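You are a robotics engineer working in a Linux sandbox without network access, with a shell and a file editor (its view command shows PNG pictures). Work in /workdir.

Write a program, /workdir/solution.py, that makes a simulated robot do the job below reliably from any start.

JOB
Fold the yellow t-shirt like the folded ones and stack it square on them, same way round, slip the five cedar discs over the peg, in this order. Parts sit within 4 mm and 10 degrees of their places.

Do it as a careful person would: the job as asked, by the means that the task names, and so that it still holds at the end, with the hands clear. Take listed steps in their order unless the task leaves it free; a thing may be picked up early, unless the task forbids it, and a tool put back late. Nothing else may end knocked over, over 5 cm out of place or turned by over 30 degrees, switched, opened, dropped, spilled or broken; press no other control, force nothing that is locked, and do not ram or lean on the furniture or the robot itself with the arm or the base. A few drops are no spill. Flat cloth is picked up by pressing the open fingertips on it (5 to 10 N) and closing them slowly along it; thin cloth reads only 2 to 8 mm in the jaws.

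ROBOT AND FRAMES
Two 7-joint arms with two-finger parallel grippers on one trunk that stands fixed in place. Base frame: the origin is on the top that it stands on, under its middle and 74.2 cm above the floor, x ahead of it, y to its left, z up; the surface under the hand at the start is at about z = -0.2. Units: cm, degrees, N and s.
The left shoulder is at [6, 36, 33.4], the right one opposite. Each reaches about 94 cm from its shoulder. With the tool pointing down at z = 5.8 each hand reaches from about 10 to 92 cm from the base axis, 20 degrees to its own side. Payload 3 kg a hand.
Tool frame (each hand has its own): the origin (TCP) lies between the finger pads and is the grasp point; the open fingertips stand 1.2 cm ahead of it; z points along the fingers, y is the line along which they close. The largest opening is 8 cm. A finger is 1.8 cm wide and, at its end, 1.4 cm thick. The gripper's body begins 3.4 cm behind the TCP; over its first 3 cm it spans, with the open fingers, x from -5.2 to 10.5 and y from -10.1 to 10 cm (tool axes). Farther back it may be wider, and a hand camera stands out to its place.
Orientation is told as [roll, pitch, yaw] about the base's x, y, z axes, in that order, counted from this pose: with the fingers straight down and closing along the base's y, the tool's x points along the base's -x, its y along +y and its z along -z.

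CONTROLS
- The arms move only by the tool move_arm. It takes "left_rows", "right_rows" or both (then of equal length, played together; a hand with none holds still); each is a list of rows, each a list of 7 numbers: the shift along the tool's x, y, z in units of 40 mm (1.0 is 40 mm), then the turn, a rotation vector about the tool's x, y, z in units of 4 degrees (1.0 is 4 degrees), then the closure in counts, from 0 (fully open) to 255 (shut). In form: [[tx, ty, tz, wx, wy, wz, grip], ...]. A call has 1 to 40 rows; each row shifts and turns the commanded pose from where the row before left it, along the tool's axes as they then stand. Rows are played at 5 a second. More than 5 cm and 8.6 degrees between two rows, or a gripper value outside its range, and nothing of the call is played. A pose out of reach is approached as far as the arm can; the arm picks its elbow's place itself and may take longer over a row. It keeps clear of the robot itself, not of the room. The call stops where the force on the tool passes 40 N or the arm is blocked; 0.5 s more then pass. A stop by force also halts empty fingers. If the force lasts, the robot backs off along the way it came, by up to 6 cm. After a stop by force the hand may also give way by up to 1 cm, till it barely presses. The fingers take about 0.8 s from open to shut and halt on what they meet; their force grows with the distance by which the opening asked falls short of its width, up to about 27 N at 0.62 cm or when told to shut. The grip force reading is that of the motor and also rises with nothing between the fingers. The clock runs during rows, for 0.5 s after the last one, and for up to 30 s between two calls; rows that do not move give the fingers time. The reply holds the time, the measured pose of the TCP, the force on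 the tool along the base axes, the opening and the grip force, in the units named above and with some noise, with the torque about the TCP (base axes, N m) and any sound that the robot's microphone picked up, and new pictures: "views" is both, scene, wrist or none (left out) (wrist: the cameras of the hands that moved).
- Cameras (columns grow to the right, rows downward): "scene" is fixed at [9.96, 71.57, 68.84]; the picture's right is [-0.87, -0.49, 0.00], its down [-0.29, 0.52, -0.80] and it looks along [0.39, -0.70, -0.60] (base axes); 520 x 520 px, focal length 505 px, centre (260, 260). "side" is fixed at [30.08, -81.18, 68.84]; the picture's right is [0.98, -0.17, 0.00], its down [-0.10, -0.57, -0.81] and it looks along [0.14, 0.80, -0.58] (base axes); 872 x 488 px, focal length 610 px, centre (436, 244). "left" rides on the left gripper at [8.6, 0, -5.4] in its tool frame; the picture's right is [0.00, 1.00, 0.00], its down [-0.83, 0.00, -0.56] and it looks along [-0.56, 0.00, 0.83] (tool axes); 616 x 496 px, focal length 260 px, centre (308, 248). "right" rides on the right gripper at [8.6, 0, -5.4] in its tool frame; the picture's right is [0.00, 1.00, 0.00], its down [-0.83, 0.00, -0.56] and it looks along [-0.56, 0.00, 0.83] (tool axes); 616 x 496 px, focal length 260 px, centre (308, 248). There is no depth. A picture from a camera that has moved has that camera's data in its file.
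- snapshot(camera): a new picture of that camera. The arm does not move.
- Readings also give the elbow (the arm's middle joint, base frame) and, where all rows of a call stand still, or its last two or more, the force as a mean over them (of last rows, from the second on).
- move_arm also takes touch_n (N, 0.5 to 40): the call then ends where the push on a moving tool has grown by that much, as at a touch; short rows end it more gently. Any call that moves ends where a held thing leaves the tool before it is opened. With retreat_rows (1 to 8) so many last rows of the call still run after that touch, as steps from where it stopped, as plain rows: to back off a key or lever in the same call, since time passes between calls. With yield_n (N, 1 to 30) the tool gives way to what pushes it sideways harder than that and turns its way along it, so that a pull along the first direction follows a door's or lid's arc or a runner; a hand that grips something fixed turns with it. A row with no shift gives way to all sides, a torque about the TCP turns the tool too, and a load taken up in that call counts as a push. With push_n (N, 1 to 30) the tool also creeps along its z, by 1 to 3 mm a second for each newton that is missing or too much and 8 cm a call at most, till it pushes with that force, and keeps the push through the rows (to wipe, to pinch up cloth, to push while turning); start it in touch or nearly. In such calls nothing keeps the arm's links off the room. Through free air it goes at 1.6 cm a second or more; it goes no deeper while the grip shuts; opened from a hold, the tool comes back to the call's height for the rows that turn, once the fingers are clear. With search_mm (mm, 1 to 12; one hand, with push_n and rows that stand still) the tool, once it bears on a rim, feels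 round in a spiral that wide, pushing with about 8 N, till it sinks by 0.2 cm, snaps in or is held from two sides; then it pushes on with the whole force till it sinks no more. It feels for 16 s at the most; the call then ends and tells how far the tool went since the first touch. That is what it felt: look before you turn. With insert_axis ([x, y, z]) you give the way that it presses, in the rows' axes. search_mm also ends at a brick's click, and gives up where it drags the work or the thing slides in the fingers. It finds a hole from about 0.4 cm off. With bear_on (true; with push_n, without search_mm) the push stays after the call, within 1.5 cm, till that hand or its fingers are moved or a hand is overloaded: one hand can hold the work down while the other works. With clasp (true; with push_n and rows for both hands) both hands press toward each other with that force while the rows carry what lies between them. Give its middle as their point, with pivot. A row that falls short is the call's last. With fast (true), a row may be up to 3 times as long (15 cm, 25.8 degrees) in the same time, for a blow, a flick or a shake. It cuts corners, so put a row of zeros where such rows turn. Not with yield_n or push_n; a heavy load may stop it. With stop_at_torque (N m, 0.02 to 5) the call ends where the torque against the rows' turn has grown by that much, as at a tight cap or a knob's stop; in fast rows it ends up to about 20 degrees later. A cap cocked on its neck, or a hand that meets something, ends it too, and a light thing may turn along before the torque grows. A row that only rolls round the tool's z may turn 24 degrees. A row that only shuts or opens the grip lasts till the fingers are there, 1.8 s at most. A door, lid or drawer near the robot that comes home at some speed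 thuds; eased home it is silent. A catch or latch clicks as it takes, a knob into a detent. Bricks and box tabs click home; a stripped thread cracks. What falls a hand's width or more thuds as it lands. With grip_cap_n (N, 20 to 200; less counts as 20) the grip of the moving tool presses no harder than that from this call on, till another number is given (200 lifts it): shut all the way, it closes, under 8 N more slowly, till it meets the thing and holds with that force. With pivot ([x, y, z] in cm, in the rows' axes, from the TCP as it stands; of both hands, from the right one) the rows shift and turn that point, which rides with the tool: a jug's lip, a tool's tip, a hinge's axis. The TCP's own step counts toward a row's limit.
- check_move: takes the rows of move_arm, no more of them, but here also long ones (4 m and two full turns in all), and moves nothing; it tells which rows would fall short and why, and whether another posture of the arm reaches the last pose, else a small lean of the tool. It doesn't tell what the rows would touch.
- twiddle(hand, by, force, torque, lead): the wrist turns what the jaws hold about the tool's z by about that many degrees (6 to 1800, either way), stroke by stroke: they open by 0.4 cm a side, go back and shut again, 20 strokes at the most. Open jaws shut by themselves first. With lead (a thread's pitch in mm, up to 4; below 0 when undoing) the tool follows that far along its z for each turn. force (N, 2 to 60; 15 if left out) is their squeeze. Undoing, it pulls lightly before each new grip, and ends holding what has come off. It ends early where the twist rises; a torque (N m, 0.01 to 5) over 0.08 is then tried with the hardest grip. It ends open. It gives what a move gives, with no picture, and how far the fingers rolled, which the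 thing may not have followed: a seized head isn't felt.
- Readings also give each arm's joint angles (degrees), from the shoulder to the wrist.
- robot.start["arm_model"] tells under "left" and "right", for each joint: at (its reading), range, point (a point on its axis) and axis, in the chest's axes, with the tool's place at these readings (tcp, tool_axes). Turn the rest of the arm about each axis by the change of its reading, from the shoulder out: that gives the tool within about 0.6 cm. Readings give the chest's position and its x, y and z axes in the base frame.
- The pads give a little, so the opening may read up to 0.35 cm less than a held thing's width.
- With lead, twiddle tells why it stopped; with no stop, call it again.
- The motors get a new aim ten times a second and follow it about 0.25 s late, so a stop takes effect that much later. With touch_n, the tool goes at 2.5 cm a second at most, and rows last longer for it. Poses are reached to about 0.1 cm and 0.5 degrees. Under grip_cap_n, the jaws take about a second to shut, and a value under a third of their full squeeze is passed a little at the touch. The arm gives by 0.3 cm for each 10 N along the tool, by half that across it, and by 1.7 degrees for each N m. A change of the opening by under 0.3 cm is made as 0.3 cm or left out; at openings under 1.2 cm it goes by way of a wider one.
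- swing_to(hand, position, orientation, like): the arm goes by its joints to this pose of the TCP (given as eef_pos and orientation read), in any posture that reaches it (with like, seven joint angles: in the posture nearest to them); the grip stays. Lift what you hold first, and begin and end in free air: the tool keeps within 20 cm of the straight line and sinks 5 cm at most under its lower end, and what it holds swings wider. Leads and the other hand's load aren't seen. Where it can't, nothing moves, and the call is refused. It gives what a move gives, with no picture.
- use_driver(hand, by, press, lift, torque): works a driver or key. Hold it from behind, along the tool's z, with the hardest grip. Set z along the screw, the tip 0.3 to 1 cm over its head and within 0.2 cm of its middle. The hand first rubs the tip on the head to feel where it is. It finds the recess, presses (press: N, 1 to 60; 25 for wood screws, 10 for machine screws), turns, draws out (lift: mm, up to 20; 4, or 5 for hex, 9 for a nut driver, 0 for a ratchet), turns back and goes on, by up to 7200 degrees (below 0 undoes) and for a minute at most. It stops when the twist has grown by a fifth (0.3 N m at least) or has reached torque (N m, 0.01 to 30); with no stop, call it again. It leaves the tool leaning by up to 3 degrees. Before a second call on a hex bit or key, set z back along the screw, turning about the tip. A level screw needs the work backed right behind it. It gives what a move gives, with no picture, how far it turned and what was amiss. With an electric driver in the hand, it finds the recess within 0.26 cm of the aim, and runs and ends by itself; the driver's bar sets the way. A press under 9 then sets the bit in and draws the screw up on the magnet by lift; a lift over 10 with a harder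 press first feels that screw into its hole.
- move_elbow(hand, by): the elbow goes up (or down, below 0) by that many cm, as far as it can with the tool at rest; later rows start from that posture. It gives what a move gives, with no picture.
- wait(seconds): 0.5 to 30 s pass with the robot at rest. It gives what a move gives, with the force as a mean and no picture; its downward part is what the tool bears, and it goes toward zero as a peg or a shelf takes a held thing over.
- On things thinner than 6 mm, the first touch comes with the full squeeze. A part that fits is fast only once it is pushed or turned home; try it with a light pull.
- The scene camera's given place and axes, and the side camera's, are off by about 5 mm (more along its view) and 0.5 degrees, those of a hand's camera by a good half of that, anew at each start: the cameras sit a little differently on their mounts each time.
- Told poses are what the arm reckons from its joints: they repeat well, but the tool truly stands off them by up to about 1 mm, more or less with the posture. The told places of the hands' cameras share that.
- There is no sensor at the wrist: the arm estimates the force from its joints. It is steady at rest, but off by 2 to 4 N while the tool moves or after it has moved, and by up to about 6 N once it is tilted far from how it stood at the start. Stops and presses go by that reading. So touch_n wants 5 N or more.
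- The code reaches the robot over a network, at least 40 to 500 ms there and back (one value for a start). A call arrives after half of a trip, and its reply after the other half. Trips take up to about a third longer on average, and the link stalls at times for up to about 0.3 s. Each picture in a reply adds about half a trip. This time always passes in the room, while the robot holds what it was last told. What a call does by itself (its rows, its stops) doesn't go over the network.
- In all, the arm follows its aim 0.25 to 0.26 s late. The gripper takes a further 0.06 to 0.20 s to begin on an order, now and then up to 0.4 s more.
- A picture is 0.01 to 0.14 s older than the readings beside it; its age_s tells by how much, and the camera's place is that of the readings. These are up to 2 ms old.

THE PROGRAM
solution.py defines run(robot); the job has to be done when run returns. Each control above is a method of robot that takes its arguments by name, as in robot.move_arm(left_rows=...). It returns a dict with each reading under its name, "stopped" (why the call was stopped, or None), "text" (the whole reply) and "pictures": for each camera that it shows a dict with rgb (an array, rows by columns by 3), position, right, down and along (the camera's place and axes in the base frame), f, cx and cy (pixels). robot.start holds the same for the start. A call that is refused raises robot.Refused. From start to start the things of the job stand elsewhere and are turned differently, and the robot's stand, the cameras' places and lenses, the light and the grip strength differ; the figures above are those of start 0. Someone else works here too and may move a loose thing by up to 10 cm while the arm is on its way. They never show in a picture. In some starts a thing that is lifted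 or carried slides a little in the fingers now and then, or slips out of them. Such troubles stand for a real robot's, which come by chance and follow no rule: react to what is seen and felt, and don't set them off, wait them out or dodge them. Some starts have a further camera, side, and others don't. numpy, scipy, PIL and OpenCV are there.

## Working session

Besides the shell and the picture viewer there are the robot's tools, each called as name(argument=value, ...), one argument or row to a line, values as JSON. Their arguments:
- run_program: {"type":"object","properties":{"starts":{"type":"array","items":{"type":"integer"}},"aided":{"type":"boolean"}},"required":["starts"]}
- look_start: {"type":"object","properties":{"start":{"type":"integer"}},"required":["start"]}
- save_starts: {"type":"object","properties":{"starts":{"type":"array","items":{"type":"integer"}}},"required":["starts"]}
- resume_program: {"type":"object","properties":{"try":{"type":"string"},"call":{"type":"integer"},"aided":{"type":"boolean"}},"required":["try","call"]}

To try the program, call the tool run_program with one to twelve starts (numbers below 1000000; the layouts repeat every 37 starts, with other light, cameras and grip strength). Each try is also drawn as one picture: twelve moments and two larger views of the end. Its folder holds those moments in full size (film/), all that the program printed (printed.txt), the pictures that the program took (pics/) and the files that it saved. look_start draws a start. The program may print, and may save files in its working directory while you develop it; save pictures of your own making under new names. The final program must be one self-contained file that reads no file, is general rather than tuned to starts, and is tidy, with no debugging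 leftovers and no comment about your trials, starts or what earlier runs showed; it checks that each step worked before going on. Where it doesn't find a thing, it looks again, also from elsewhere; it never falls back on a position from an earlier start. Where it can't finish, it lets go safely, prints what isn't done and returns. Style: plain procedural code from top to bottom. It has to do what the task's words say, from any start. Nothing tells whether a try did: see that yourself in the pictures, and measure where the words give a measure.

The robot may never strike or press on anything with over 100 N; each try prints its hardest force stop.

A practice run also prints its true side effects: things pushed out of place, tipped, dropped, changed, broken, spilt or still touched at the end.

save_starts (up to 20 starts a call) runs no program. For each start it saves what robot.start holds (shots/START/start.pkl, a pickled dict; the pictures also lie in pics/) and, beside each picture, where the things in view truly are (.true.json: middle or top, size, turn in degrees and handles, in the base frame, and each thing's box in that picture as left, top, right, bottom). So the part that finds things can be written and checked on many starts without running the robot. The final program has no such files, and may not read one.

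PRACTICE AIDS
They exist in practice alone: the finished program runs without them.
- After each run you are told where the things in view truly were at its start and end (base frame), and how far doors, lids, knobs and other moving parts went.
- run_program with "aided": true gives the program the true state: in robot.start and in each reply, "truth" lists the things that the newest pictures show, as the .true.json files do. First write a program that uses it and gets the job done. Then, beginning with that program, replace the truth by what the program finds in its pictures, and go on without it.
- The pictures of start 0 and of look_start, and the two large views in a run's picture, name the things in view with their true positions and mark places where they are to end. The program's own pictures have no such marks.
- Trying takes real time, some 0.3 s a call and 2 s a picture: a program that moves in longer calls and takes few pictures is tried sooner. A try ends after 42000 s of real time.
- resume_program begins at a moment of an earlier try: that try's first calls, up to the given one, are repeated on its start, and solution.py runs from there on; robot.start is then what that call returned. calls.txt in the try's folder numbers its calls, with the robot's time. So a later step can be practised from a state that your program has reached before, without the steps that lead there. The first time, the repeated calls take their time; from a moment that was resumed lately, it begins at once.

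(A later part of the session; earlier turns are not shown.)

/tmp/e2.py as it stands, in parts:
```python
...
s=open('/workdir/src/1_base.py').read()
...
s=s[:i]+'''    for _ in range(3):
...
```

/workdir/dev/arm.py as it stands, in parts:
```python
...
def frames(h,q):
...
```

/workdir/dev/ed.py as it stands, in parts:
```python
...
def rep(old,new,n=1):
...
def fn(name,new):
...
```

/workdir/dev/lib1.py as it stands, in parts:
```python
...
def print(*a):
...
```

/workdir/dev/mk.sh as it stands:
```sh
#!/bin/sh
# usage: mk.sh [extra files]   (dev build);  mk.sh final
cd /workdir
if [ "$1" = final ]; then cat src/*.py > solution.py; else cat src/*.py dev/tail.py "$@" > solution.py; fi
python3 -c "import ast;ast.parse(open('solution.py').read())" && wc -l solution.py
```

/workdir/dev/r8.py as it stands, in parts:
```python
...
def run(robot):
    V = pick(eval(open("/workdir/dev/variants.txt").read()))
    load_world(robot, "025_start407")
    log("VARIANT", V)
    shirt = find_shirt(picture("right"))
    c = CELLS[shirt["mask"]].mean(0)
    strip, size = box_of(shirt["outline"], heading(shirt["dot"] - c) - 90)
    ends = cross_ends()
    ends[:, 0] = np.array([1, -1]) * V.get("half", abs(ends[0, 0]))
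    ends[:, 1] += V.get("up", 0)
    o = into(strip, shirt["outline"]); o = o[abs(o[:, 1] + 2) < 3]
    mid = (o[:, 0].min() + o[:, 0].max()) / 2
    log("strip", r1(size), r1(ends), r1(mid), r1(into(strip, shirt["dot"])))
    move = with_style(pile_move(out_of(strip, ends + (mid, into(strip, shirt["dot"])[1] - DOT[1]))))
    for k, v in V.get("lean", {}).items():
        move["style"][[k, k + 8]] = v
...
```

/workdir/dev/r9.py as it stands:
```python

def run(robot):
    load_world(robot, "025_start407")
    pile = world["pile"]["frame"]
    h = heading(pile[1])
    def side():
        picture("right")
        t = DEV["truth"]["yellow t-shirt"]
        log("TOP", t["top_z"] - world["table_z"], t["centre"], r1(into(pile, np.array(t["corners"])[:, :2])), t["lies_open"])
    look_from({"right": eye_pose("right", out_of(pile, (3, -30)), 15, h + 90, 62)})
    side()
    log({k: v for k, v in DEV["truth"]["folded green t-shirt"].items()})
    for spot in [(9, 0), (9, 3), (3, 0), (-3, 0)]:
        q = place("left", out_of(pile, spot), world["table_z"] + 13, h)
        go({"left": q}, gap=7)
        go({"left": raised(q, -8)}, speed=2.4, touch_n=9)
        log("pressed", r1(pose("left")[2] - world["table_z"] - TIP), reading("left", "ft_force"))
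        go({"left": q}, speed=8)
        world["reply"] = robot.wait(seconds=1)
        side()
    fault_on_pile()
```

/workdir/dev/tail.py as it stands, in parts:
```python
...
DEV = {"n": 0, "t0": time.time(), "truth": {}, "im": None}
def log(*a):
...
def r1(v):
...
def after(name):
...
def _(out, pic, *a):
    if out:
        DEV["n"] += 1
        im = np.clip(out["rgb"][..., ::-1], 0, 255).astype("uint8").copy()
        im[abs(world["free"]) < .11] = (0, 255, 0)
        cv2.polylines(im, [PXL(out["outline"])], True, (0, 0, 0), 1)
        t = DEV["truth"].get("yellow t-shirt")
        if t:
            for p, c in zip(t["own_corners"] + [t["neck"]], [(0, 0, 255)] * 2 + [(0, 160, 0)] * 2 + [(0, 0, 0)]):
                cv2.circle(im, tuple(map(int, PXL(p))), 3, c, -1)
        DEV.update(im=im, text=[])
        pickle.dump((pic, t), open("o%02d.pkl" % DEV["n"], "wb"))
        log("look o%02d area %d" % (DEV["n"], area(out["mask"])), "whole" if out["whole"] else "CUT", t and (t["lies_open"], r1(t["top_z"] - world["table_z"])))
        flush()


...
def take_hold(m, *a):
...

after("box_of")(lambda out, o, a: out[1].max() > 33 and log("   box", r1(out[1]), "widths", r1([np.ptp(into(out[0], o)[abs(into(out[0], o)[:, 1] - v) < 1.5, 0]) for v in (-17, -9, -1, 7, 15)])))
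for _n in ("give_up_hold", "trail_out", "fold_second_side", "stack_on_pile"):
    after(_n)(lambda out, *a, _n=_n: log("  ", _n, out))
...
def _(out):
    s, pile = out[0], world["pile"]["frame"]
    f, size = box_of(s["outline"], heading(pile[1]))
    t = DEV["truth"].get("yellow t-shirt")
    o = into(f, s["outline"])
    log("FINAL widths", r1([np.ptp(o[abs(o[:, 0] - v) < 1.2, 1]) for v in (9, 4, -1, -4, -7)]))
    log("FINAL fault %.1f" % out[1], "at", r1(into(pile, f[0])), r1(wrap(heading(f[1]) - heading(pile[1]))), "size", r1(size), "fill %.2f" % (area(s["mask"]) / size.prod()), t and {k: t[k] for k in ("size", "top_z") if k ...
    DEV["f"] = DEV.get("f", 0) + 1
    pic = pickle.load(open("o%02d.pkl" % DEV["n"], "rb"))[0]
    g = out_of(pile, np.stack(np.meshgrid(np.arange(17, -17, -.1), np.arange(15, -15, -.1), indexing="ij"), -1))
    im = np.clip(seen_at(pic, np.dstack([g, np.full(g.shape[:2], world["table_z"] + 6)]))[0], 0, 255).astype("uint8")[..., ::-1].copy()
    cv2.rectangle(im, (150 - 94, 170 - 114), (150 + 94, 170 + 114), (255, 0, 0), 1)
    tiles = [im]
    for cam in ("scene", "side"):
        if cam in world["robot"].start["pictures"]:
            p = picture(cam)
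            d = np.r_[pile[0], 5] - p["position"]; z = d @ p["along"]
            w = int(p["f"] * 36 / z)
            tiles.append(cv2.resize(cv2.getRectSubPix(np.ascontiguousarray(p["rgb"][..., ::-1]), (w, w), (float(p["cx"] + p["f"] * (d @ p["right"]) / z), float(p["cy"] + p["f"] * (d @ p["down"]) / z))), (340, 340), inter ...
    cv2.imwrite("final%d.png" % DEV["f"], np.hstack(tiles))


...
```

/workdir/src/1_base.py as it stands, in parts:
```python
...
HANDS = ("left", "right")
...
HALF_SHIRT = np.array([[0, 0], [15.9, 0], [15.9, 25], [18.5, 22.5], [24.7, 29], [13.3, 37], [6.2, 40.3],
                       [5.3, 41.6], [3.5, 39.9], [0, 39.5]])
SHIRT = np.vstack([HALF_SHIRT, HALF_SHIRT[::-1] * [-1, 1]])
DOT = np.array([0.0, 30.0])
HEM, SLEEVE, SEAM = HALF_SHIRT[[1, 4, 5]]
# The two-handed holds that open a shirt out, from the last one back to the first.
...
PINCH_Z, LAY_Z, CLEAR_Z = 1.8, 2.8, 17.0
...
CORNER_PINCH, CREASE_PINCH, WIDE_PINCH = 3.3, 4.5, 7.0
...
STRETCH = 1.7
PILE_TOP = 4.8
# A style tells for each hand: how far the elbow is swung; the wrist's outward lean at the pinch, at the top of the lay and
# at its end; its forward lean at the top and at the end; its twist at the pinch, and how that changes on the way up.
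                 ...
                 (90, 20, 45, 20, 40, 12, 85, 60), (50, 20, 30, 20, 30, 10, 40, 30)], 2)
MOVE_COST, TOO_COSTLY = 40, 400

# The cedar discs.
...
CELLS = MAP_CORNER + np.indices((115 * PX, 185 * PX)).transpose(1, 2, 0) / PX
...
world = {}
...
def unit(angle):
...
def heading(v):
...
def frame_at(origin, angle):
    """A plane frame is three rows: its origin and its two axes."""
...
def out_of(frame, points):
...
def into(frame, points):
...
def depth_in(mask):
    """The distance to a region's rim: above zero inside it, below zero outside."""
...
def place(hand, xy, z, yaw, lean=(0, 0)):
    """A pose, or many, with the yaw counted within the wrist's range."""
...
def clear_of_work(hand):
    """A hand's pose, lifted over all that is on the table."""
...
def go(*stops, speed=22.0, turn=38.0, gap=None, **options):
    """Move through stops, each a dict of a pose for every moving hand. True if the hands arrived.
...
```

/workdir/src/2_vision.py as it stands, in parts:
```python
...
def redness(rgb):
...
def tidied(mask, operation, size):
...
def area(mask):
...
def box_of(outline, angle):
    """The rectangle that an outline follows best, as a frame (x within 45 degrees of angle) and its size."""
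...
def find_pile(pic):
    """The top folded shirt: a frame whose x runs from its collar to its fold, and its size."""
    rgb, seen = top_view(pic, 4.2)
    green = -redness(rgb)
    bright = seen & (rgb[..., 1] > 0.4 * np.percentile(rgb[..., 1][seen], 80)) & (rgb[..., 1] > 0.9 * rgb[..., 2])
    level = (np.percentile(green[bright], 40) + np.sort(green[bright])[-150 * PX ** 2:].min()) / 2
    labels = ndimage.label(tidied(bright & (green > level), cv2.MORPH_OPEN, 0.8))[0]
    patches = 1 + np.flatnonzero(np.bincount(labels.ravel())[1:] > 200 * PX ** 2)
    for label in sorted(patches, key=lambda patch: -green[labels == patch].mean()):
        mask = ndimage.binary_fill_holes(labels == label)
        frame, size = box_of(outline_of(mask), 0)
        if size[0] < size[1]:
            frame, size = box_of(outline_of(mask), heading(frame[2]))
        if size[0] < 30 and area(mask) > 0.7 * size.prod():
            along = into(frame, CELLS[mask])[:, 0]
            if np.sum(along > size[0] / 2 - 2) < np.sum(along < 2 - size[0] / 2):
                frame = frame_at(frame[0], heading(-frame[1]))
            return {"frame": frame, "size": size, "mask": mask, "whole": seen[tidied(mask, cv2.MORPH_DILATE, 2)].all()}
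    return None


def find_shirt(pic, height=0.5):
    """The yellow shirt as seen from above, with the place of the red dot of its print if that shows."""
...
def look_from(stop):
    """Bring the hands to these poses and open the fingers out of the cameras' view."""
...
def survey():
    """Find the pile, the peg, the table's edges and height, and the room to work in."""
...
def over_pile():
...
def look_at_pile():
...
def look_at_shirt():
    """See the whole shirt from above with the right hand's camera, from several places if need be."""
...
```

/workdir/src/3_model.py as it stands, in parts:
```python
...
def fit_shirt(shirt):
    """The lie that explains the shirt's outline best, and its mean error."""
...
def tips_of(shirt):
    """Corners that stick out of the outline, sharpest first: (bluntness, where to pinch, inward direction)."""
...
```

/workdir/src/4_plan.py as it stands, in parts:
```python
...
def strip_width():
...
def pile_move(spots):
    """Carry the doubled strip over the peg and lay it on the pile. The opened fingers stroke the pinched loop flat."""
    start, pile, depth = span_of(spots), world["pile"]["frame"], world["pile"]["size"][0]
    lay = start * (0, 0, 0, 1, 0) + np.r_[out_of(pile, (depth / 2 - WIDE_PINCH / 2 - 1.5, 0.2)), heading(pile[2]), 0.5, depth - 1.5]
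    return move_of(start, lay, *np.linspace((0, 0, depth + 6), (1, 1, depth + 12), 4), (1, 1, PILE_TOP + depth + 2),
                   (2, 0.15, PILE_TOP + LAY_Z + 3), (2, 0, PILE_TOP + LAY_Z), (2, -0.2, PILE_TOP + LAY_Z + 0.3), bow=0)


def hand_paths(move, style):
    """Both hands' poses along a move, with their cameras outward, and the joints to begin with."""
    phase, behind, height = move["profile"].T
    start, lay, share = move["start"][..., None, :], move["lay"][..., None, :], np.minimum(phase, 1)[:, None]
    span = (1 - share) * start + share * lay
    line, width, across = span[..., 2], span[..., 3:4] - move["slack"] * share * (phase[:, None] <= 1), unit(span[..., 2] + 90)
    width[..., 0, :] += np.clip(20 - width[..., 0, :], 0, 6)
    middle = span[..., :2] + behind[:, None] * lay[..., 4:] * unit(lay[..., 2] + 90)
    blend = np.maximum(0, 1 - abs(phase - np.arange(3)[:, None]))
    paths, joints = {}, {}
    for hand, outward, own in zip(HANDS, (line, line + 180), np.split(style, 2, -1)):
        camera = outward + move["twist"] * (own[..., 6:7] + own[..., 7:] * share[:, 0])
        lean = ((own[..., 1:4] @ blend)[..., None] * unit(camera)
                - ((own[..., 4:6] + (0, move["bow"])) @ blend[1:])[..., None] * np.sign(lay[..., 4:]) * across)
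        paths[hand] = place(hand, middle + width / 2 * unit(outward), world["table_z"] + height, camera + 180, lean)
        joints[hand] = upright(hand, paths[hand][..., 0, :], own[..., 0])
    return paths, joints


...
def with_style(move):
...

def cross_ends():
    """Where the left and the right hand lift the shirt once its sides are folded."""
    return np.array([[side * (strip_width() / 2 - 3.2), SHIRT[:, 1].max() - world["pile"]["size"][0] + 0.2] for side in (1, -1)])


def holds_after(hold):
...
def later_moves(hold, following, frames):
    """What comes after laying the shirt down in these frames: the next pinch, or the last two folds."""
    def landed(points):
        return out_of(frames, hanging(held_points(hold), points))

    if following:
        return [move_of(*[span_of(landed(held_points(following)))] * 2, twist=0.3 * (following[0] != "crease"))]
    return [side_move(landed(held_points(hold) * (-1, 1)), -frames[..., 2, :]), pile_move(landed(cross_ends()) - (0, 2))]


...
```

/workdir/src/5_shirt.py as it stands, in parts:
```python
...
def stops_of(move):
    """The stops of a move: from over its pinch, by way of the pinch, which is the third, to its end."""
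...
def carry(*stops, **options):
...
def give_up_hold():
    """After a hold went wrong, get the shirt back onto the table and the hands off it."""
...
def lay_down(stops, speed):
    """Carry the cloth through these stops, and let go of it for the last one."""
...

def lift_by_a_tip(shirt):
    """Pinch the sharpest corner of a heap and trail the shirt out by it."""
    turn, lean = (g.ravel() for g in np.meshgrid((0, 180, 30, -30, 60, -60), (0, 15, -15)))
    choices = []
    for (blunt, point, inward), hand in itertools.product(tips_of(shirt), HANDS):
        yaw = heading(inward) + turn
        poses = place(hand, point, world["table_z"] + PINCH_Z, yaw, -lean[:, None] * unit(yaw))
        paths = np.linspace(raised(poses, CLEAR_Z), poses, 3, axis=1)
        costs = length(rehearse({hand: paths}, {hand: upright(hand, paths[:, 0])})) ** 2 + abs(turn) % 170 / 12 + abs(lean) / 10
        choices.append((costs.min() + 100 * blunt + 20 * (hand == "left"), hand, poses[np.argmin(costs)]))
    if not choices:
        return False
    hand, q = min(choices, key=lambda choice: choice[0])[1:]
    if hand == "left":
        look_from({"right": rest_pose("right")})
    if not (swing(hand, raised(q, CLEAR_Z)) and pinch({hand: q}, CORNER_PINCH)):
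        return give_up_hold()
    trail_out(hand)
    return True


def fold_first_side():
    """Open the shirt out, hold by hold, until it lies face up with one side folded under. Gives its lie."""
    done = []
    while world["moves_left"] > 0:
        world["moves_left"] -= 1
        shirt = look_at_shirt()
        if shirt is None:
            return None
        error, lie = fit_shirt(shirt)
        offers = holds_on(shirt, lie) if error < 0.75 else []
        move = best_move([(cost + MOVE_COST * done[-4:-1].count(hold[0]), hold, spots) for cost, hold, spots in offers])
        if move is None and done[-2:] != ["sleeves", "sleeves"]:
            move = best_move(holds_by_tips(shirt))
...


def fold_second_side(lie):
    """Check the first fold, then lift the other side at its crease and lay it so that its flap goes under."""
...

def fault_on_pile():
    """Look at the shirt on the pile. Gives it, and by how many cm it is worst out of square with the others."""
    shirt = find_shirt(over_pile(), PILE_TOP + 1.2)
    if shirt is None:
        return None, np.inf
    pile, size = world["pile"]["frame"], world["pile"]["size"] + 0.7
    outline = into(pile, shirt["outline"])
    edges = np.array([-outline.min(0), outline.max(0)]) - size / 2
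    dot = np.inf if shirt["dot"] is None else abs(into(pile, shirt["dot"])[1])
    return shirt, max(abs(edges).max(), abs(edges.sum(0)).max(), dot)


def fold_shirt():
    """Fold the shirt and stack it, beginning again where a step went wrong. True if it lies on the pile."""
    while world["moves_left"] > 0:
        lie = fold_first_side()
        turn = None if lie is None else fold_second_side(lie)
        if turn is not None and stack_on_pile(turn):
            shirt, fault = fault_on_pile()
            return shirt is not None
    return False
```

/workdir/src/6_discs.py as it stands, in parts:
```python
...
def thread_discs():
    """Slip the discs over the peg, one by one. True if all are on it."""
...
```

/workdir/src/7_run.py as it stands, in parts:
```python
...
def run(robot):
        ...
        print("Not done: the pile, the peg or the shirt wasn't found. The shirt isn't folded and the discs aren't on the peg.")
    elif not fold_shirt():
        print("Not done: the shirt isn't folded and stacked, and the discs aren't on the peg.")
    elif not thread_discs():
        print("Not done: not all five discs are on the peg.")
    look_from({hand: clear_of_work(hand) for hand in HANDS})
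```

View /workdir/view/a.jpg

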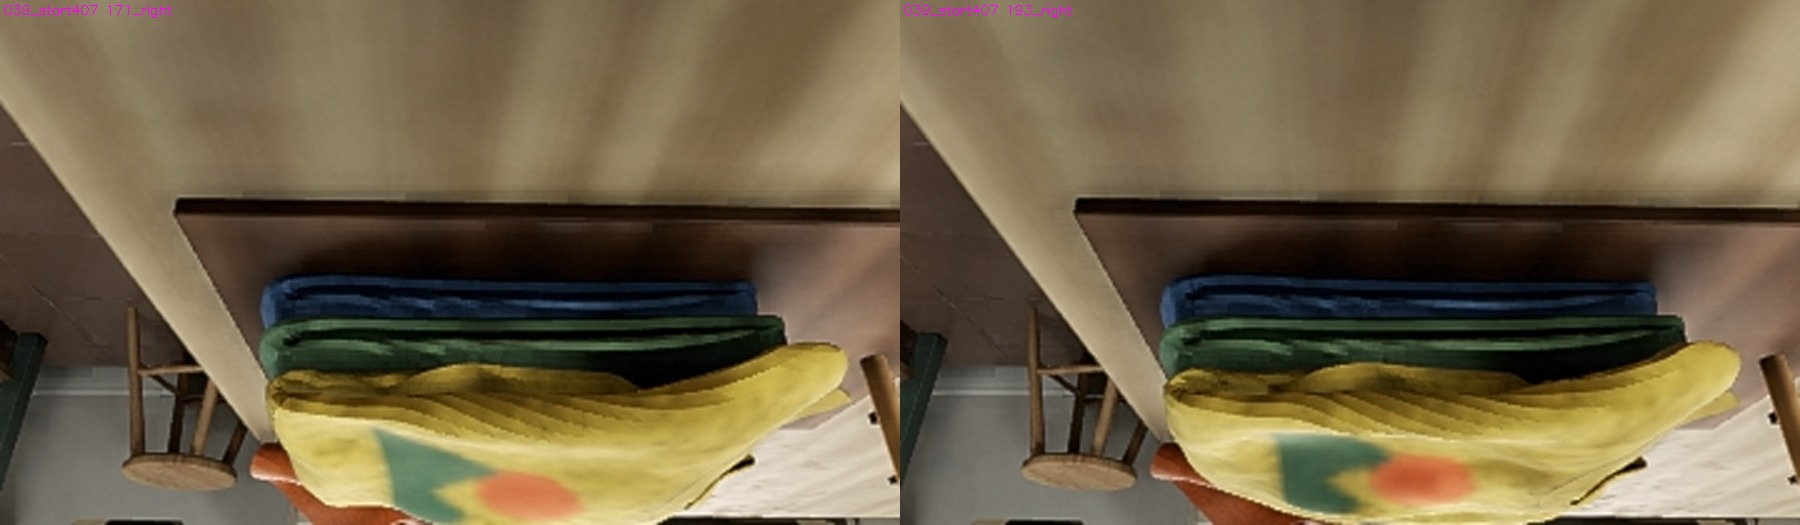

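```bash
cd /workdir
cat > /tmp/e.py <<'EOF'
import sys; sys.path.insert(0,'dev')
from ed import *
fn('move_of','''
def move_of(start, lay, *profile, slack=0.0, twist=0.0, tuck=False):
    """A move pinches at one span and lays at another. Its profile has rows of (phase, share of the run, height).

    The phase is 0 at the pinch, 1 at the top of the lay and 2 at its end; the last row is for the opened hands.
    Up to the top, the hands keep some slack. twist is the share of a style's twist that the hands may take.
    With tuck, the wrists lean farther out than at the pinch, which keeps hanging flaps from spreading."""
    rows = np.array([(0, 0, CLEAR_Z), (0, 0, PINCH_Z), *profile])
    ticks = np.arange(2 * len(rows) - 1) / 2
    return {"start": start, "lay": lay, "slack": slack, "twist": twist, "tuck": tuck,
            "profile": np.stack([np.interp(ticks, np.arange(len(rows)), column) for column in rows.T], 1)}
''')
rep('''        lean = ((own[..., 1:4] @ blend)[..., None] * unit(camera)
                - ((own[..., 4:6] + (0, move["bow"])) @ blend[1:])[..., None] * np.sign(lay[..., 4:]) * across)
''','''        aside, ahead = own[..., 1:4], own[..., 4:6] + (0, BOW)
        if move["tuck"]:
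            aside, ahead = aside[..., :1] + (0, 1, 1) * (TUCK + aside / 3), own[..., 4:6]
        lean = (aside @ blend)[..., None] * unit(camera) - (ahead @ blend[1:])[..., None] * np.sign(lay[..., 4:]) * across
''')
rep('''MOVE_COST, TOO_COSTLY = 40, 400
''','''# A lay on the table ends with this much more forward lean, and the one on the pile has this much more outward lean.
BOW, TUCK = 17, 8
MOVE_COST, TOO_COSTLY = 40, 400
''')
rep('''PILE_TOP + LAY_Z + 0.3), bow=0)''','''PILE_TOP + LAY_Z + 0.3), tuck=True)''')
rep('''WIDE_PINCH / 2 - 1.5, 0.2)''','''WIDE_PINCH / 2 - 1.4, 0.2)''')
fn('cross_ends','''
def cross_ends():
    """Where the left and the right hand lift the strip, from its middle."""
    return np.array([(side * (strip_width() / 2 - 3.5), -0.4) for side in (1, -1)])
''')
rep('''pile_move(landed(cross_ends()) - (0, 2))]''','''
            pile_move(landed(cross_ends() + (0, SHIRT_LENGTH / 2)) - (0, 2))]''')
rep('''-frames[..., 2, :]), \n''','''-frames[..., 2, :]),\n''')
rep('''DOT = np.array([0.0, 30.0])
''','''SHIRT_LENGTH, DOT = HALF_SHIRT[:, 1].max(), np.array([0.0, 30.0])
''')
rep('''            return {"frame": frame, "size": size, "mask": mask, "whole": seen[tidied(mask, cv2.MORPH_DILATE, 2)].all()}''',
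'''            return {"frame": frame, "size": size, "mask": mask, "level": level, "whole": seen[tidied(mask, cv2.MORPH_DILATE, 2)].all()}''')
fn('stack_on_pile','''
def sides_of(outline, stations):
    """The least and the greatest x of an outline at these values of y."""
    near = [outline[np.argsort(abs(outline[:, 1] - y))[:8], 0] for y in stations]
    return np.min(near, 1), np.max(near, 1)


def strip_frame(shirt, turn):
    """The middle of the strip and the way to its collar, or None if it isn't straight, even and face up."""
    box, size = box_of(shirt["outline"], turn)
    stations = np.linspace(-0.4, 0.35, 9) * size[1]
    low, high = sides_of(into(box, shirt["outline"]), stations)
    slope, middle = np.polyfit(stations, (low + high) / 2, 1)
    strip = frame_at(out_of(box, (middle, 0)), heading(box[1]) - np.degrees(slope))
    excess = high - low - strip_width()
    even = -2.2 < excess.min() and excess.max() < 3.2 and abs(np.median(excess)) < 1.9 and abs(size[1] - SHIRT_LENGTH - 1.5) < 4
    return strip if even and shirt["dot"] is not None and abs(into(strip, shirt["dot"])[0]) < 2.2 else None


def pat_flat(stop):
    """From where they let go of the fold, the hands pat their way toward the collar, then part."""
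    along, across = world["pile"]["frame"][1:]
    steps = [(4, 0, 4)] + [(-back, 0, up) for back in (3, 7.5, 12) for up in (4, 0, -0.2, 4)] + [(-10, 6, 12)]
    go(*[{hand: stop[hand] + np.r_[x * along + side * y * across, z, 0, 0, 0] for hand, side in zip(HANDS, (1, -1))}
         for x, y, z in steps], speed=8)


def stack_on_pile(turn):
    """Check the strip, lift it across its middle, and lay it on the pile with the hem half underneath."""
    look_at_pile()
    shirt = look_at_shirt()
    strip = shirt and strip_frame(shirt, turn)
    if strip is None:
        return False
    move = with_style(pile_move(out_of(strip, cross_ends())))
    stops = stops_of(move)
    if not (move["cost"] < TOO_COSTLY and take_hold(move, WIDE_PINCH) and carry(*stops[3:-8])):
        return give_up_hold()
    if not lay_down(stops[-8:], 14):
        return False
    pat_flat(stops[-3])
    return True
''')
fn('fault_on_pile','''
def fault_on_pile():
    """Look at the shirt on the pile. Gives by how many cm it is worst out of square, in itself and with the others."""
    shirt, pile = find_shirt(over_pile(), PILE_TOP + 1.5), world["pile"]
    if shirt is None or shirt["dot"] is None:
        return np.inf
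    outline = into(pile["frame"], shirt["outline"])
    edges = np.array([-outline.min(0), outline.max(0)]) - (pile["size"] + 0.7) / 2
    sides = abs(np.array(sides_of(outline[:, ::-1], np.linspace(-7, 9, 9))))
    jut = (sides.max(1) - np.median(sides, 1)).max()
    green = (-redness(shirt["rgb"]) > pile["level"]) & (shirt["rgb"][..., 1] > np.maximum(40, shirt["rgb"][..., 2]))
    uncovered = area(green & ~shirt["mask"] & (depth_in(pile["mask"]) > -5)) / pile["size"][0]
    return max(abs(edges).max(), abs(edges.sum(0)).max(), 1.6 * jut, uncovered, abs(into(pile["frame"], shirt["dot"])[1]))
''')
fn('fold_shirt','''
def fold_shirt():
    """Fold the shirt and stack it, beginning again where a step went wrong. Gives by how many cm it lies out of square."""
    fault, allowed = np.inf, NEAT - 0.7
    while fault > allowed and world["moves_left"] > 5:
        lie = fold_first_side()
        turn = None if lie is None else fold_second_side(lie)
        stacked = turn is not None and stack_on_pile(turn)
        fault, allowed = fault_on_pile() if stacked else np.inf, min(NEAT, allowed + 0.25 * stacked)
    return fault
''')
rep('''PILE_TOP = 4.8
''','''PILE_TOP, NEAT = 4.8, 2.5
''')
rep('''    elif not fold_shirt():
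        print("Not done: the shirt isn't folded and stacked, and the discs aren't on the peg.")
    elif not thread_discs():
        print("Not done: not all five discs are on the peg.")
''','''    elif fold_shirt() > NEAT:
        print("Not done: the shirt isn't folded and stacked squarely, and the discs aren't on the peg.")
    elif not thread_discs():
        print("Not done: not all five discs are on the peg.")
''')
rep('''    s, pile = out[0], world["pile"]["frame"]
''','''    s, pile = DEV["shirt"], world["pile"]["frame"]
''')
rep('''log("FINAL fault %.1f" % out[1]''','''log("FINAL fault %.1f" % out''')
rep('''        DEV.update(im=im, text=[])''','''        DEV.update(im=im, text=[], shirt=out)''')
rep('''after("box_of")(lambda out, o, a: out[1].max() > 33 and log("   box", r1(out[1]), "widths", r1([np.ptp(into(out[0], o)[abs(into(out[0], o)[:, 1] - v) < 1.5, 0]) for v in (-17, -9, -1, 7, 15)])))
''','''@after("strip_frame")
def _(out, s, turn):
    b, size = box_of(s["outline"], turn)
    lo, hi = sides_of(into(b, s["outline"]), (-17, -9, -1, 7, 15))
    log("   STRIP", out is not None, r1(size), "widths", r1(hi - lo), "dot", s["dot"] is not None and r1(into(b if out is None else out, s["dot"])))


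''')
rep('''{k: t[k] for k in ("size", "top_z") if k in t}''','''r1(t["top_z"] - world["table_z"] - 4.9)''')
EOF
python3 /tmp/e.py; cat dev/r6.py; cat /tmp/t2.py; cat src/6_discs.py
```

```text
def thread_discs():
    return True


after("survey")(lambda out: world.update(moves_left=9))
exec(open('/workdir/dev/tchain.py').read().split("if __name__=='__main__':\n  for s in map(int,sys.argv[1:]):\n    T=synth(s); t=time.time()\n")[0])
for s in sys.argv[1:]:
    world.update(pickle.load(open('/workdir/runs/025_start%s/world.pkl'%s,'rb'))); t=time.time()
    print('==',s,world['pile']['frame'][0].round())
    for hold in [('crease',1,1),('crease',-1,-1),('crease',-1,1)]:
        m=plan_lay(hold,None); out=[]
        for mm in later_moves(hold,None,lay_frame(m['lay'])):
            mm=with_style(mm); out.append('%d %s'%(mm['cost'],why(mm)))
        print(hold,round(m['cost']),m['lay'].round(),why(m),out,mm['style'].round().astype(int).tolist(),'%.0f'%(time.time()-t))


# ---------------------------------------------------------------- the discs

def strain(room):
    return 1.4 * np.maximum(0, 2.5 - room) ** 2


def make_way_for(hand):
    other = HANDS[hand == "left"]
    azimuth = -100 * np.sign(MID_YAW[other])
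    aside = place(other, SHOULDER[other][:2] + 34 * unit(azimuth), 36, azimuth)
    if not is_at(other, aside):
        swing(other, aside)


def locate_peg():
    """Find the peg as the right hand reckons it, from two views half a turn apart."""
    make_way_for("right")
    yaws, peg, seen = np.arange(0, 180, 15), world["peg"], []
    yaw = yaws[np.argmax(np.minimum(*[leeway("right", eye_pose("right", peg, 27, yaws + turn, 34.2)) for turn in (0, 180)]))]
    for turn in (0, 180):
        swing("right", eye_pose("right", peg, 27, yaw + turn, 34.2))
        for _ in range(4):
            go({"right": eye_pose("right", peg, 27, yaw + turn, 34.2)}, gap=8)
            aim, peg = peg, find_peg(picture("right"), peg, 5)
            if peg is None:
                return False
            if length(peg - aim) < 0.4:
                break
        seen.append(peg)
    world["peg"] = np.mean(seen, axis=0)
    return True


def view_of(spot):
    make_way_for("right")
    return view_from_above("right", spot, 38, 0)


def loose_discs(pic, on_rim):
    for spots in [False, True] if on_rim else [False]:
        discs = [disc for disc in find_discs(pic, 2.2, spots) if length(disc - world["peg"][:2]) > 2.4
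                 and length(disc - pic["position"][:2]) < 28 and sample(world["obstacles"]["pile"][0], disc) < -1]
        if discs:
            break
    return discs


def look_for_discs(everywhere):
    """Locate the peg anew if it has moved, and find the discs that lie loose round it or farther off."""
    pic = view_of(world["peg"])
    peg = find_peg(pic, world["peg"], 12)
    if peg is not None and length(peg - world["peg_from_above"]) > 0.2:
        world["peg"] = peg
        locate_peg()
        pic = view_of(world["peg"])
        peg = find_peg(pic, world["peg"], 2)
        world["peg_from_above"] = world["peg"] if peg is None else peg
    discs = [disc + (world["peg"] - world["peg_from_above"])[:2] for disc in loose_discs(pic, everywhere)]
    around = frame_at(world["peg"][:2], heading(world["work"][1]))
    for offset in [(-5, -25), (-5, 18), (18, -24), (18, 10), (5, -50), (-16, -14)]:
        if everywhere and not discs:
            discs = loose_discs(view_of(out_of(around, offset)), True)
    return discs


def stood_off(q, by):
    """A pose shifted the way that the hand leans."""
    return q + np.r_[by * min(length(q[4:]) / 20, 1) * unit(heading(q[4:])), 0, 0, 0, 0]


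def way_down(q):
    """Stops from high over a disc down to it: along the fingers, and more steeply at the end."""
    return [raised(backed(q, 13 / np.cos(np.radians(length(q[4:])))), 2.5), raised(backed(q, 1.2), 1.4), q]


def shortfall(hand, way):
    return world["robot"].check_move(**{hand + "_rows": rows_through(hand, np.array(way))})["text"]


def plan_grasp(discs, failed):
    """A hand and a pose for picking up one of the discs, with the fingers and the hand clear of all else."""
    yaw, lean = (g.ravel() for g in np.meshgrid(np.arange(0, 360, 6), (0, 12, -12, 24, -19, -24, -28, 35, 44)))
    choices = []
    for index, disc in enumerate(discs):
        others = np.array([np.r_[other, world["table_z"] + 1.6] for other in discs if other is not disc] + [(0, 0, -50)])
        for hand in HANDS:
            poses = place(hand, disc, world["table_z"] + 1.6, yaw, lean[:, None] * unit(yaw))
            lowest = (HULL @ np.swapaxes(tool_axes(poses), -1, -2))[..., 2].min(-1) + 1.6
            crowded = np.maximum(0, DISC_RADIUS + 1 - clearance(poses, others, 5.6))
            costs = (3 * strain(leeway(hand, poses) + 0.5) + 25 * crowded ** 2 + 1000 * (lowest < 0.3)
                     + abs(lean) / 8 + 5 * (hand == "left") + 2 * index)
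            for _, missed in filter(lambda grasp: grasp[0] == hand and length(grasp[1][:2] - disc) < 1.5, failed):
                costs += 15 + 60 * (length(wrap(poses[:, 3:] - missed[3:])) < 25)
            choices += [(costs[i], hand, poses[i]) for i in np.argsort(costs)[:30] if costs[i] < 250]
    for _, hand, q in sorted(choices, key=lambda choice: choice[0]):
        make_way_for(hand)
        if "no clear posture" not in shortfall(hand, way_down(stood_off(q, 1.3))[::2]):
            return hand, q
    return None


def has_disc(hand):
    return world["gap"][hand] == 0 and reading(hand, "finger_gap") > 0.85 * DISC_HEIGHT


def come_over_disc(hand, q, top):
    """Come over a disc and look once more. Gives the pose put right (None if the disc is gone), and whether its hole shows."""
    grip([hand], [8])
    if swing(hand, way_down(q)[0]):
        pic = picture(hand)
        for on_rim in (False, True):
            for disc in find_discs(pic, top - 0.6 * on_rim, on_rim):
                if length(disc - q[:2]) < 2.4:
                    return np.r_[disc, q[2:]], not on_rim
    return None, False


def lower_to_disc(hand, q, opening):
    """Lower the fingers until they touch or are at the pose. Gives the fingertips' height over the table."""
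    if go(*[{hand: stop} for stop in way_down(q)[:-1]], speed=12, gap=opening) and touch_down(hand, q):
        go({hand: raised(pose(hand), 0.1)})
    return pose(hand)[2] - TIP - world["table_z"]


def set_disc_down(hand, spot):
    """Carry the disc to the bare spot and put it down there, level as it was picked up."""
    now = pose(hand)
    turns = np.arange(-180, 180, 15)
    poses = place(hand, spot, world["table_z"] + 3.2, now[3] + turns, length(now[4:]) * unit(heading(now[4:]) + turns))
    q = poses[np.argmin(strain(leeway(hand, poses) - 3) + abs(poses[:, 3] - now[3]) / 100)]
    go(*[{hand: stop} for stop in way_down(now)[1::-1]], speed=16)
    if has_disc(hand) and swing(hand, raised(q, 14)) and has_disc(hand):
        go({hand: q}, speed=16)
    if has_disc(hand) and touch_down(hand, raised(pose(hand), q[2] - 2.2 - pose(hand)[2])):
        go({hand: raised(pose(hand), 0.15)})
    held = has_disc(hand)
    let_go([hand], 5.6)
    return held and length(pose(hand)[:2] - spot[:2]) < 7


def fetch_disc(hand, q, spot):
    """Pick a disc up and bring it to the bare spot. Close to the robot, the fingers take it with their front edges."""
    q = come_over_disc(hand, q, 2.2)[0]
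    for short in [] if q is None else np.arange(0, 1.7, 0.15):
        if "fall short" not in shortfall(hand, way_down(stood_off(q, short))):
            if lower_to_disc(hand, stood_off(q, short), 5.6) < 1.8:
                grip([hand], [4.5, 0, 0])
            if has_disc(hand):
                return set_disc_down(hand, spot)
            let_go([hand], 5.6)
            break
    return False


def grip_centred(spot):
    """Take the disc from the bare spot, centring it in the right hand by closing twice, a quarter turn apart.

    A disc that stands on its rim is leant over instead, so that it falls flat."""
    make_way_for("right")
    q, flat = come_over_disc("right", np.r_[spot[:2], world["table_z"] + TIP + 0.2, spot[3:]], DISC_HEIGHT)
    if q is None:
        return False
    if lower_to_disc("right", q, 6.5) < 0.6:
        grip(["right"], [4.5, 4, 0, 5])
        go({"right": pose("right") - (0, 0, 0, 90, 0, 0)}, turn=80)
        grip(["right"], [4, 0, 0])
    now, width = pose("right"), reading("right", "finger_gap")
    if has_disc("right") and flat and abs(width - 2 * DISC_RADIUS) < 0.45:
        return True
    if has_disc("right") and not flat:
        lean = 33 * unit(now[3] + 90) if width < 3.4 else 42 * unit(now[3])
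        go({"right": raised(now, 2.5)}, {"right": np.r_[raised(now, 1.9)[:4], lean]}, speed=8)
    let_go(["right"], width + 1.8 if has_disc("right") else 6.5)
    return False


def slip_over_peg(spot):
    """Bring the held disc over the peg, feel it on, and let it go as far down as the hand gets."""
    peg, now = world["peg"], pose("right")
    on_top = place("right", peg, now[2] + PEG_TOP, heading(peg - SHOULDER["right"]) + 45)
    if go({"right": raised(now, PEG_TOP + 3)}, {"right": raised(on_top, 3)}, {"right": raised(on_top, 1)}):
        for feeling in ({}, {"search_mm": 4}):
            if has_disc("right") and touch_down("right", raised(on_top, -1.2)) and pose("right")[2] > on_top[2] - 0.5:
                grip(["right"], [0] * 8, push_n=7, **feeling)
        for _ in range(3):
            if has_disc("right") and -2 < pose("right")[2] - on_top[2] < -0.5:
                touch_down("right", raised(pose("right"), peg[2] - 2.7 - pose("right")[2]))
    on_peg = has_disc("right") and pose("right")[2] < on_top[2] - 1.8 and length(pose("right")[:2] - peg[:2]) < 1.5
    if has_disc("right") and not on_peg:
        set_disc_down("right", spot)
        locate_peg()
    else:
        let_go(["right"], 5.6)
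    return on_peg


def thread_discs():
    """Slip the discs over the peg, one by one. True if all are on it."""
    for name, top in (("low", BOARD_TOP), ("pile", PILE_TOP + 3.5)):
        world["obstacles"][name] = (world["obstacles"][name][0], top)
    world["peg_from_above"] = world["peg"] + (0, 0, 1)
    spot, failed, count, worked = bare_spot(world["free"]), [], 0, True
    for _ in range(3 * DISCS):
        discs = [] if worked else [disc for disc in loose_discs(view_of(spot), True) if length(disc - spot[:2]) < 12]
        discs += [disc for disc in look_for_discs(count < DISCS and not discs) if all(length(disc - seen) > 2.5 for seen in discs)]
        if not discs:
            break
        discs.sort(key=lambda disc: length(disc - spot[:2]))
        worked = length(discs[0] - spot[:2]) < 1.5
        if not worked:
            grasp = plan_grasp(discs, failed)
            worked = grasp is not None and fetch_disc(*grasp, spot)
            if grasp is not None and not worked:
                failed.append(grasp)
        worked = worked and grip_centred(spot) and slip_over_peg(spot)
        count += worked
    return count >= DISCS and not discs
```

```bash
cd /workdir && cat > /tmp/e.py <<'EOF'
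import sys; sys.path.insert(0,'dev')
from ed import *
rep('''def lift_by_a_tip(shirt):
    """Pinch the sharpest corner of a heap and trail the shirt out by it."""''','''def lift_by_a_tip(tips, height=0.0):
    """Pinch the best of these corners, which lie at this height, and trail the shirt out by it."""''')
rep('''itertools.product(tips_of(shirt), HANDS)''','''itertools.product(tips, HANDS)''')
rep('''place(hand, point, world["table_z"] + PINCH_Z, yaw,''','''place(hand, point, world["table_z"] + height + PINCH_Z, yaw,''')
rep('''            lift_by_a_tip(shirt)
''','''            lift_by_a_tip(tips_of(shirt))
''')
rep('''        error, lie = fit_shirt(shirt)
        offers =''','''        on_pile = CELLS[np.minimum(shirt["depth"], depth_in(world["pile"]["mask"])) > 2.8]
        if len(on_pile):
            lift_by_a_tip([(0, min(on_pile, key=sum), world["pile"]["frame"][2])], PILE_TOP + 0.4)
            continue
        error, lie = fit_shirt(shirt)
        offers =''')
rep('''    while fault > allowed and world["moves_left"] > 5:''','''    while fault > allowed and world["moves_left"] > 12 * np.isfinite(fault):''')
fn('run','''
def run(robot):
    world.update(robot=robot, reply=robot.start, gap=dict.fromkeys(HANDS, 8), table_z=0.0, obstacles={}, lay_costs={},
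                 moves_left=40, missed=0)
    found = survey()
    if not found:
        print("The pile, the peg or the shirt wasn't found.")
    fault = fold_shirt() if found else np.inf
    if fault > NEAT:
        print("Not done: the shirt isn't folded and stacked squarely.")
    if not (np.isfinite(fault) and thread_discs()):
        print("Not done: not all five discs are on the peg.")
    look_from({hand: clear_of_work(hand) for hand in HANDS})
''')
EOF
python3 /tmp/e.py; cat > dev/r6.py <<'EOF'


def thread_discs():
    return True


after("survey")(lambda out: world.update(moves_left=10))
EOF
dev/mk.sh dev/r6.py; timeout 550 python3 /tmp/t2.py 413 416 435 407 2>&1 | cut -c1-250
```

```text
1764 solution.py
== 413 [41. -1.]
('crease', 1, 1) 82 [ 52. -26. 112.  41.  31.] Lhand0.7@6 Ltip0.9@6 Rtip0.9@6 ['8 Ltip0.9@12', '5 '] [24, 4, 13, 14, 2, 1, -2, 2, 33, 6, 11, 7, -2, 0, -2, -2] 7
('crease', -1, -1) 18 [ 50. -37.  82.  41.  32.]  ['1 ', '11 arms0.7@4'] [-28, 20, 15, 12, 12, 0, 1, 1, 7, 20, 17, 13, 0, 0, 0, 0] 11
('crease', -1, 1) 798 [ 37. -42. 140.  41. -26.] arms0.6@6 Rtip0.9@6 ['584 Rtip-6.4@2', '2 '] [7, 20, 14, 14, 0, 0, 1, 1, -21, -4, 15, 13, 2, 0, 0, 0] 18
== 416 [39. -3.]
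('crease', 1, 1) 4160 [ 51. -26. 114.  41.  29.] Lhand0.2@6 arms0.2@1 Ltip0.9@6 Rtip0.9@6 ['41 Ltip-0.3@2', '3 '] [27, 11, 12, 12, -1, 2, 18, 10, -15, 2, 15, 7, 12, 2, 2, -5] 6
('crease', -1, -1) 29 [ 48. -41.  76.  41.  32.] Ltip0.9@6 ['1 ', '12 arms0.8@4'] [-25, 20, 39, 20, 7, 4, 0, 0, 16, 20, 20, 14, 4, 1, 0, 0] 13
('crease', -1, 1) 367 [ 29. -38. 113.  41. -38.]  ['37 Ltip0.5@2 Rtip0.3@2', '278 Llim-0.7@4 Rlim-1.9@0 Rreach0.7@3 arms-0.3@4'] [20, 20, 28, 9, -10, -7, -4, -5, -41, -17, -6, -3, -16, -6, -4, -7] 18
== 435 [44. -3.]
('crease', 1, 1) 109 [ 51. -28. 109.  41.  30.] Lhand1.0@6 Ltip0.9@6 Rtip0.9@6 ['11 Ltip0.9@2', '47 Llim0.3@4 Rlim0.2@0'] [0, 2, -8, -2, 1, -4, 2, 7, 35, 6, 1, 0, -9, -5, 27, -4] 7
('crease', -1, -1) 22 [ 50. -40.  77.  41.  32.]  ['2 ', '11 arms0.8@4'] [-27, 20, 32, 10, -15, -2, -2, 1, 21, 20, 30, 13, -8, -2, -3, 2] 11
('crease', -1, 1) 478 [ 30. -39. 123.  41. -26.]  ['133 Rtip-2.1@2', '92 Rlim-0.1@0 Rreach1.0@3 arms0.2@4'] [7, 20, 21, 13, -1, 0, 5, 3, -45, -15, 23, 10, 4, 0, 0, -1] 17
== 407 [55. 22.]
('crease', 1, 1) 0 [ 57. -19. 115.  41.  36.]  ['0 ', '0 '] [0, 14, 15, 15, 0, 0, 0, 0, 2, 14, 15, 15, 0, 0, 0, 0] 1
('crease', -1, -1) 7 [ 63. -15.  79.  41.  34.]  ['3 ', '2 '] [-4, 20, 8, 14, -6, -1, 3, -1, 63, 20, 16, 10, 5, -1, -3, 3] 5
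('crease', -1, 1) 3 [ 42. -21. 117.  41. -33.]  ['0 ', '0 '] [1, 15, 16, 15, 1, 0, -1, 0, 2, 11, 14, 15, 0, 0, -1, 0] 6
```

```bash
cd /workdir && cat > dev/r10.py <<'EOF'


after("survey")(lambda out: world.update(moves_left=21))
EOF
dev/mk.sh dev/r10.py; cat dev/lg.py
```

```text
1760 solution.py
# compact log: lg.py run starts...
import sys,re,glob
run=sys.argv[1]
for s in sys.argv[2:] or [d.split('start')[1] for d in sorted(glob.glob('/workdir/runs/%s_start*'%run))]:
    out=[];last=None
    for l in open(glob.glob('/workdir/runs/%s_start%s*/log.txt'%(run,s))[0]):
        l=l.split('] ',1)[-1].strip()
        if re.match(r'find_peg|closed|touch|stretched|pinch True|survey True|trail_out|give_up|discs|lower|plan_grasp|locate_peg True|fetch_disc True|grip_centred True|stack_on_pile True|fold_second_side [-\d]|GO FAILED',l): continue
        if l.startswith('look'): l='\n'+l.split()[1]+(' CUT' if 'CUT' in l else '')
        elif l.startswith('fit'): l='e'+l[4:].replace(' face ','/')
        elif l.startswith('MOVE'): l=re.sub(r' \[[-\d, ]*\]$','',l[5:]).replace('cost ','c').replace('run ','r').strip()
        elif l.startswith('remark'):
            m=re.search(r"(\w+) hand short: row (\d+) \(row \d+: (.*?);",l)
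            l='{%s:%s}'%(m[1][0],m[3].replace('the arm would meet ','')[:22]) if m else '{'+l[10:60]+'}'
        elif l.startswith('REFUSED'): l='REF'
        elif l.startswith('SWING'): l='SWINGFAIL'
        elif l.startswith('pinch'): l='MISS'+str([(h[0],g,z) for h,g,_,z,*_ in eval(l[12:])]).replace(' ','').replace("'",'')
        else: l=l.split(" [[")[0][:110]
        if l!=last: out.append(l)
        last=l
    print('==',s,re.sub(r'\no\d+ (?=\n)','',' '.join(out)))
```

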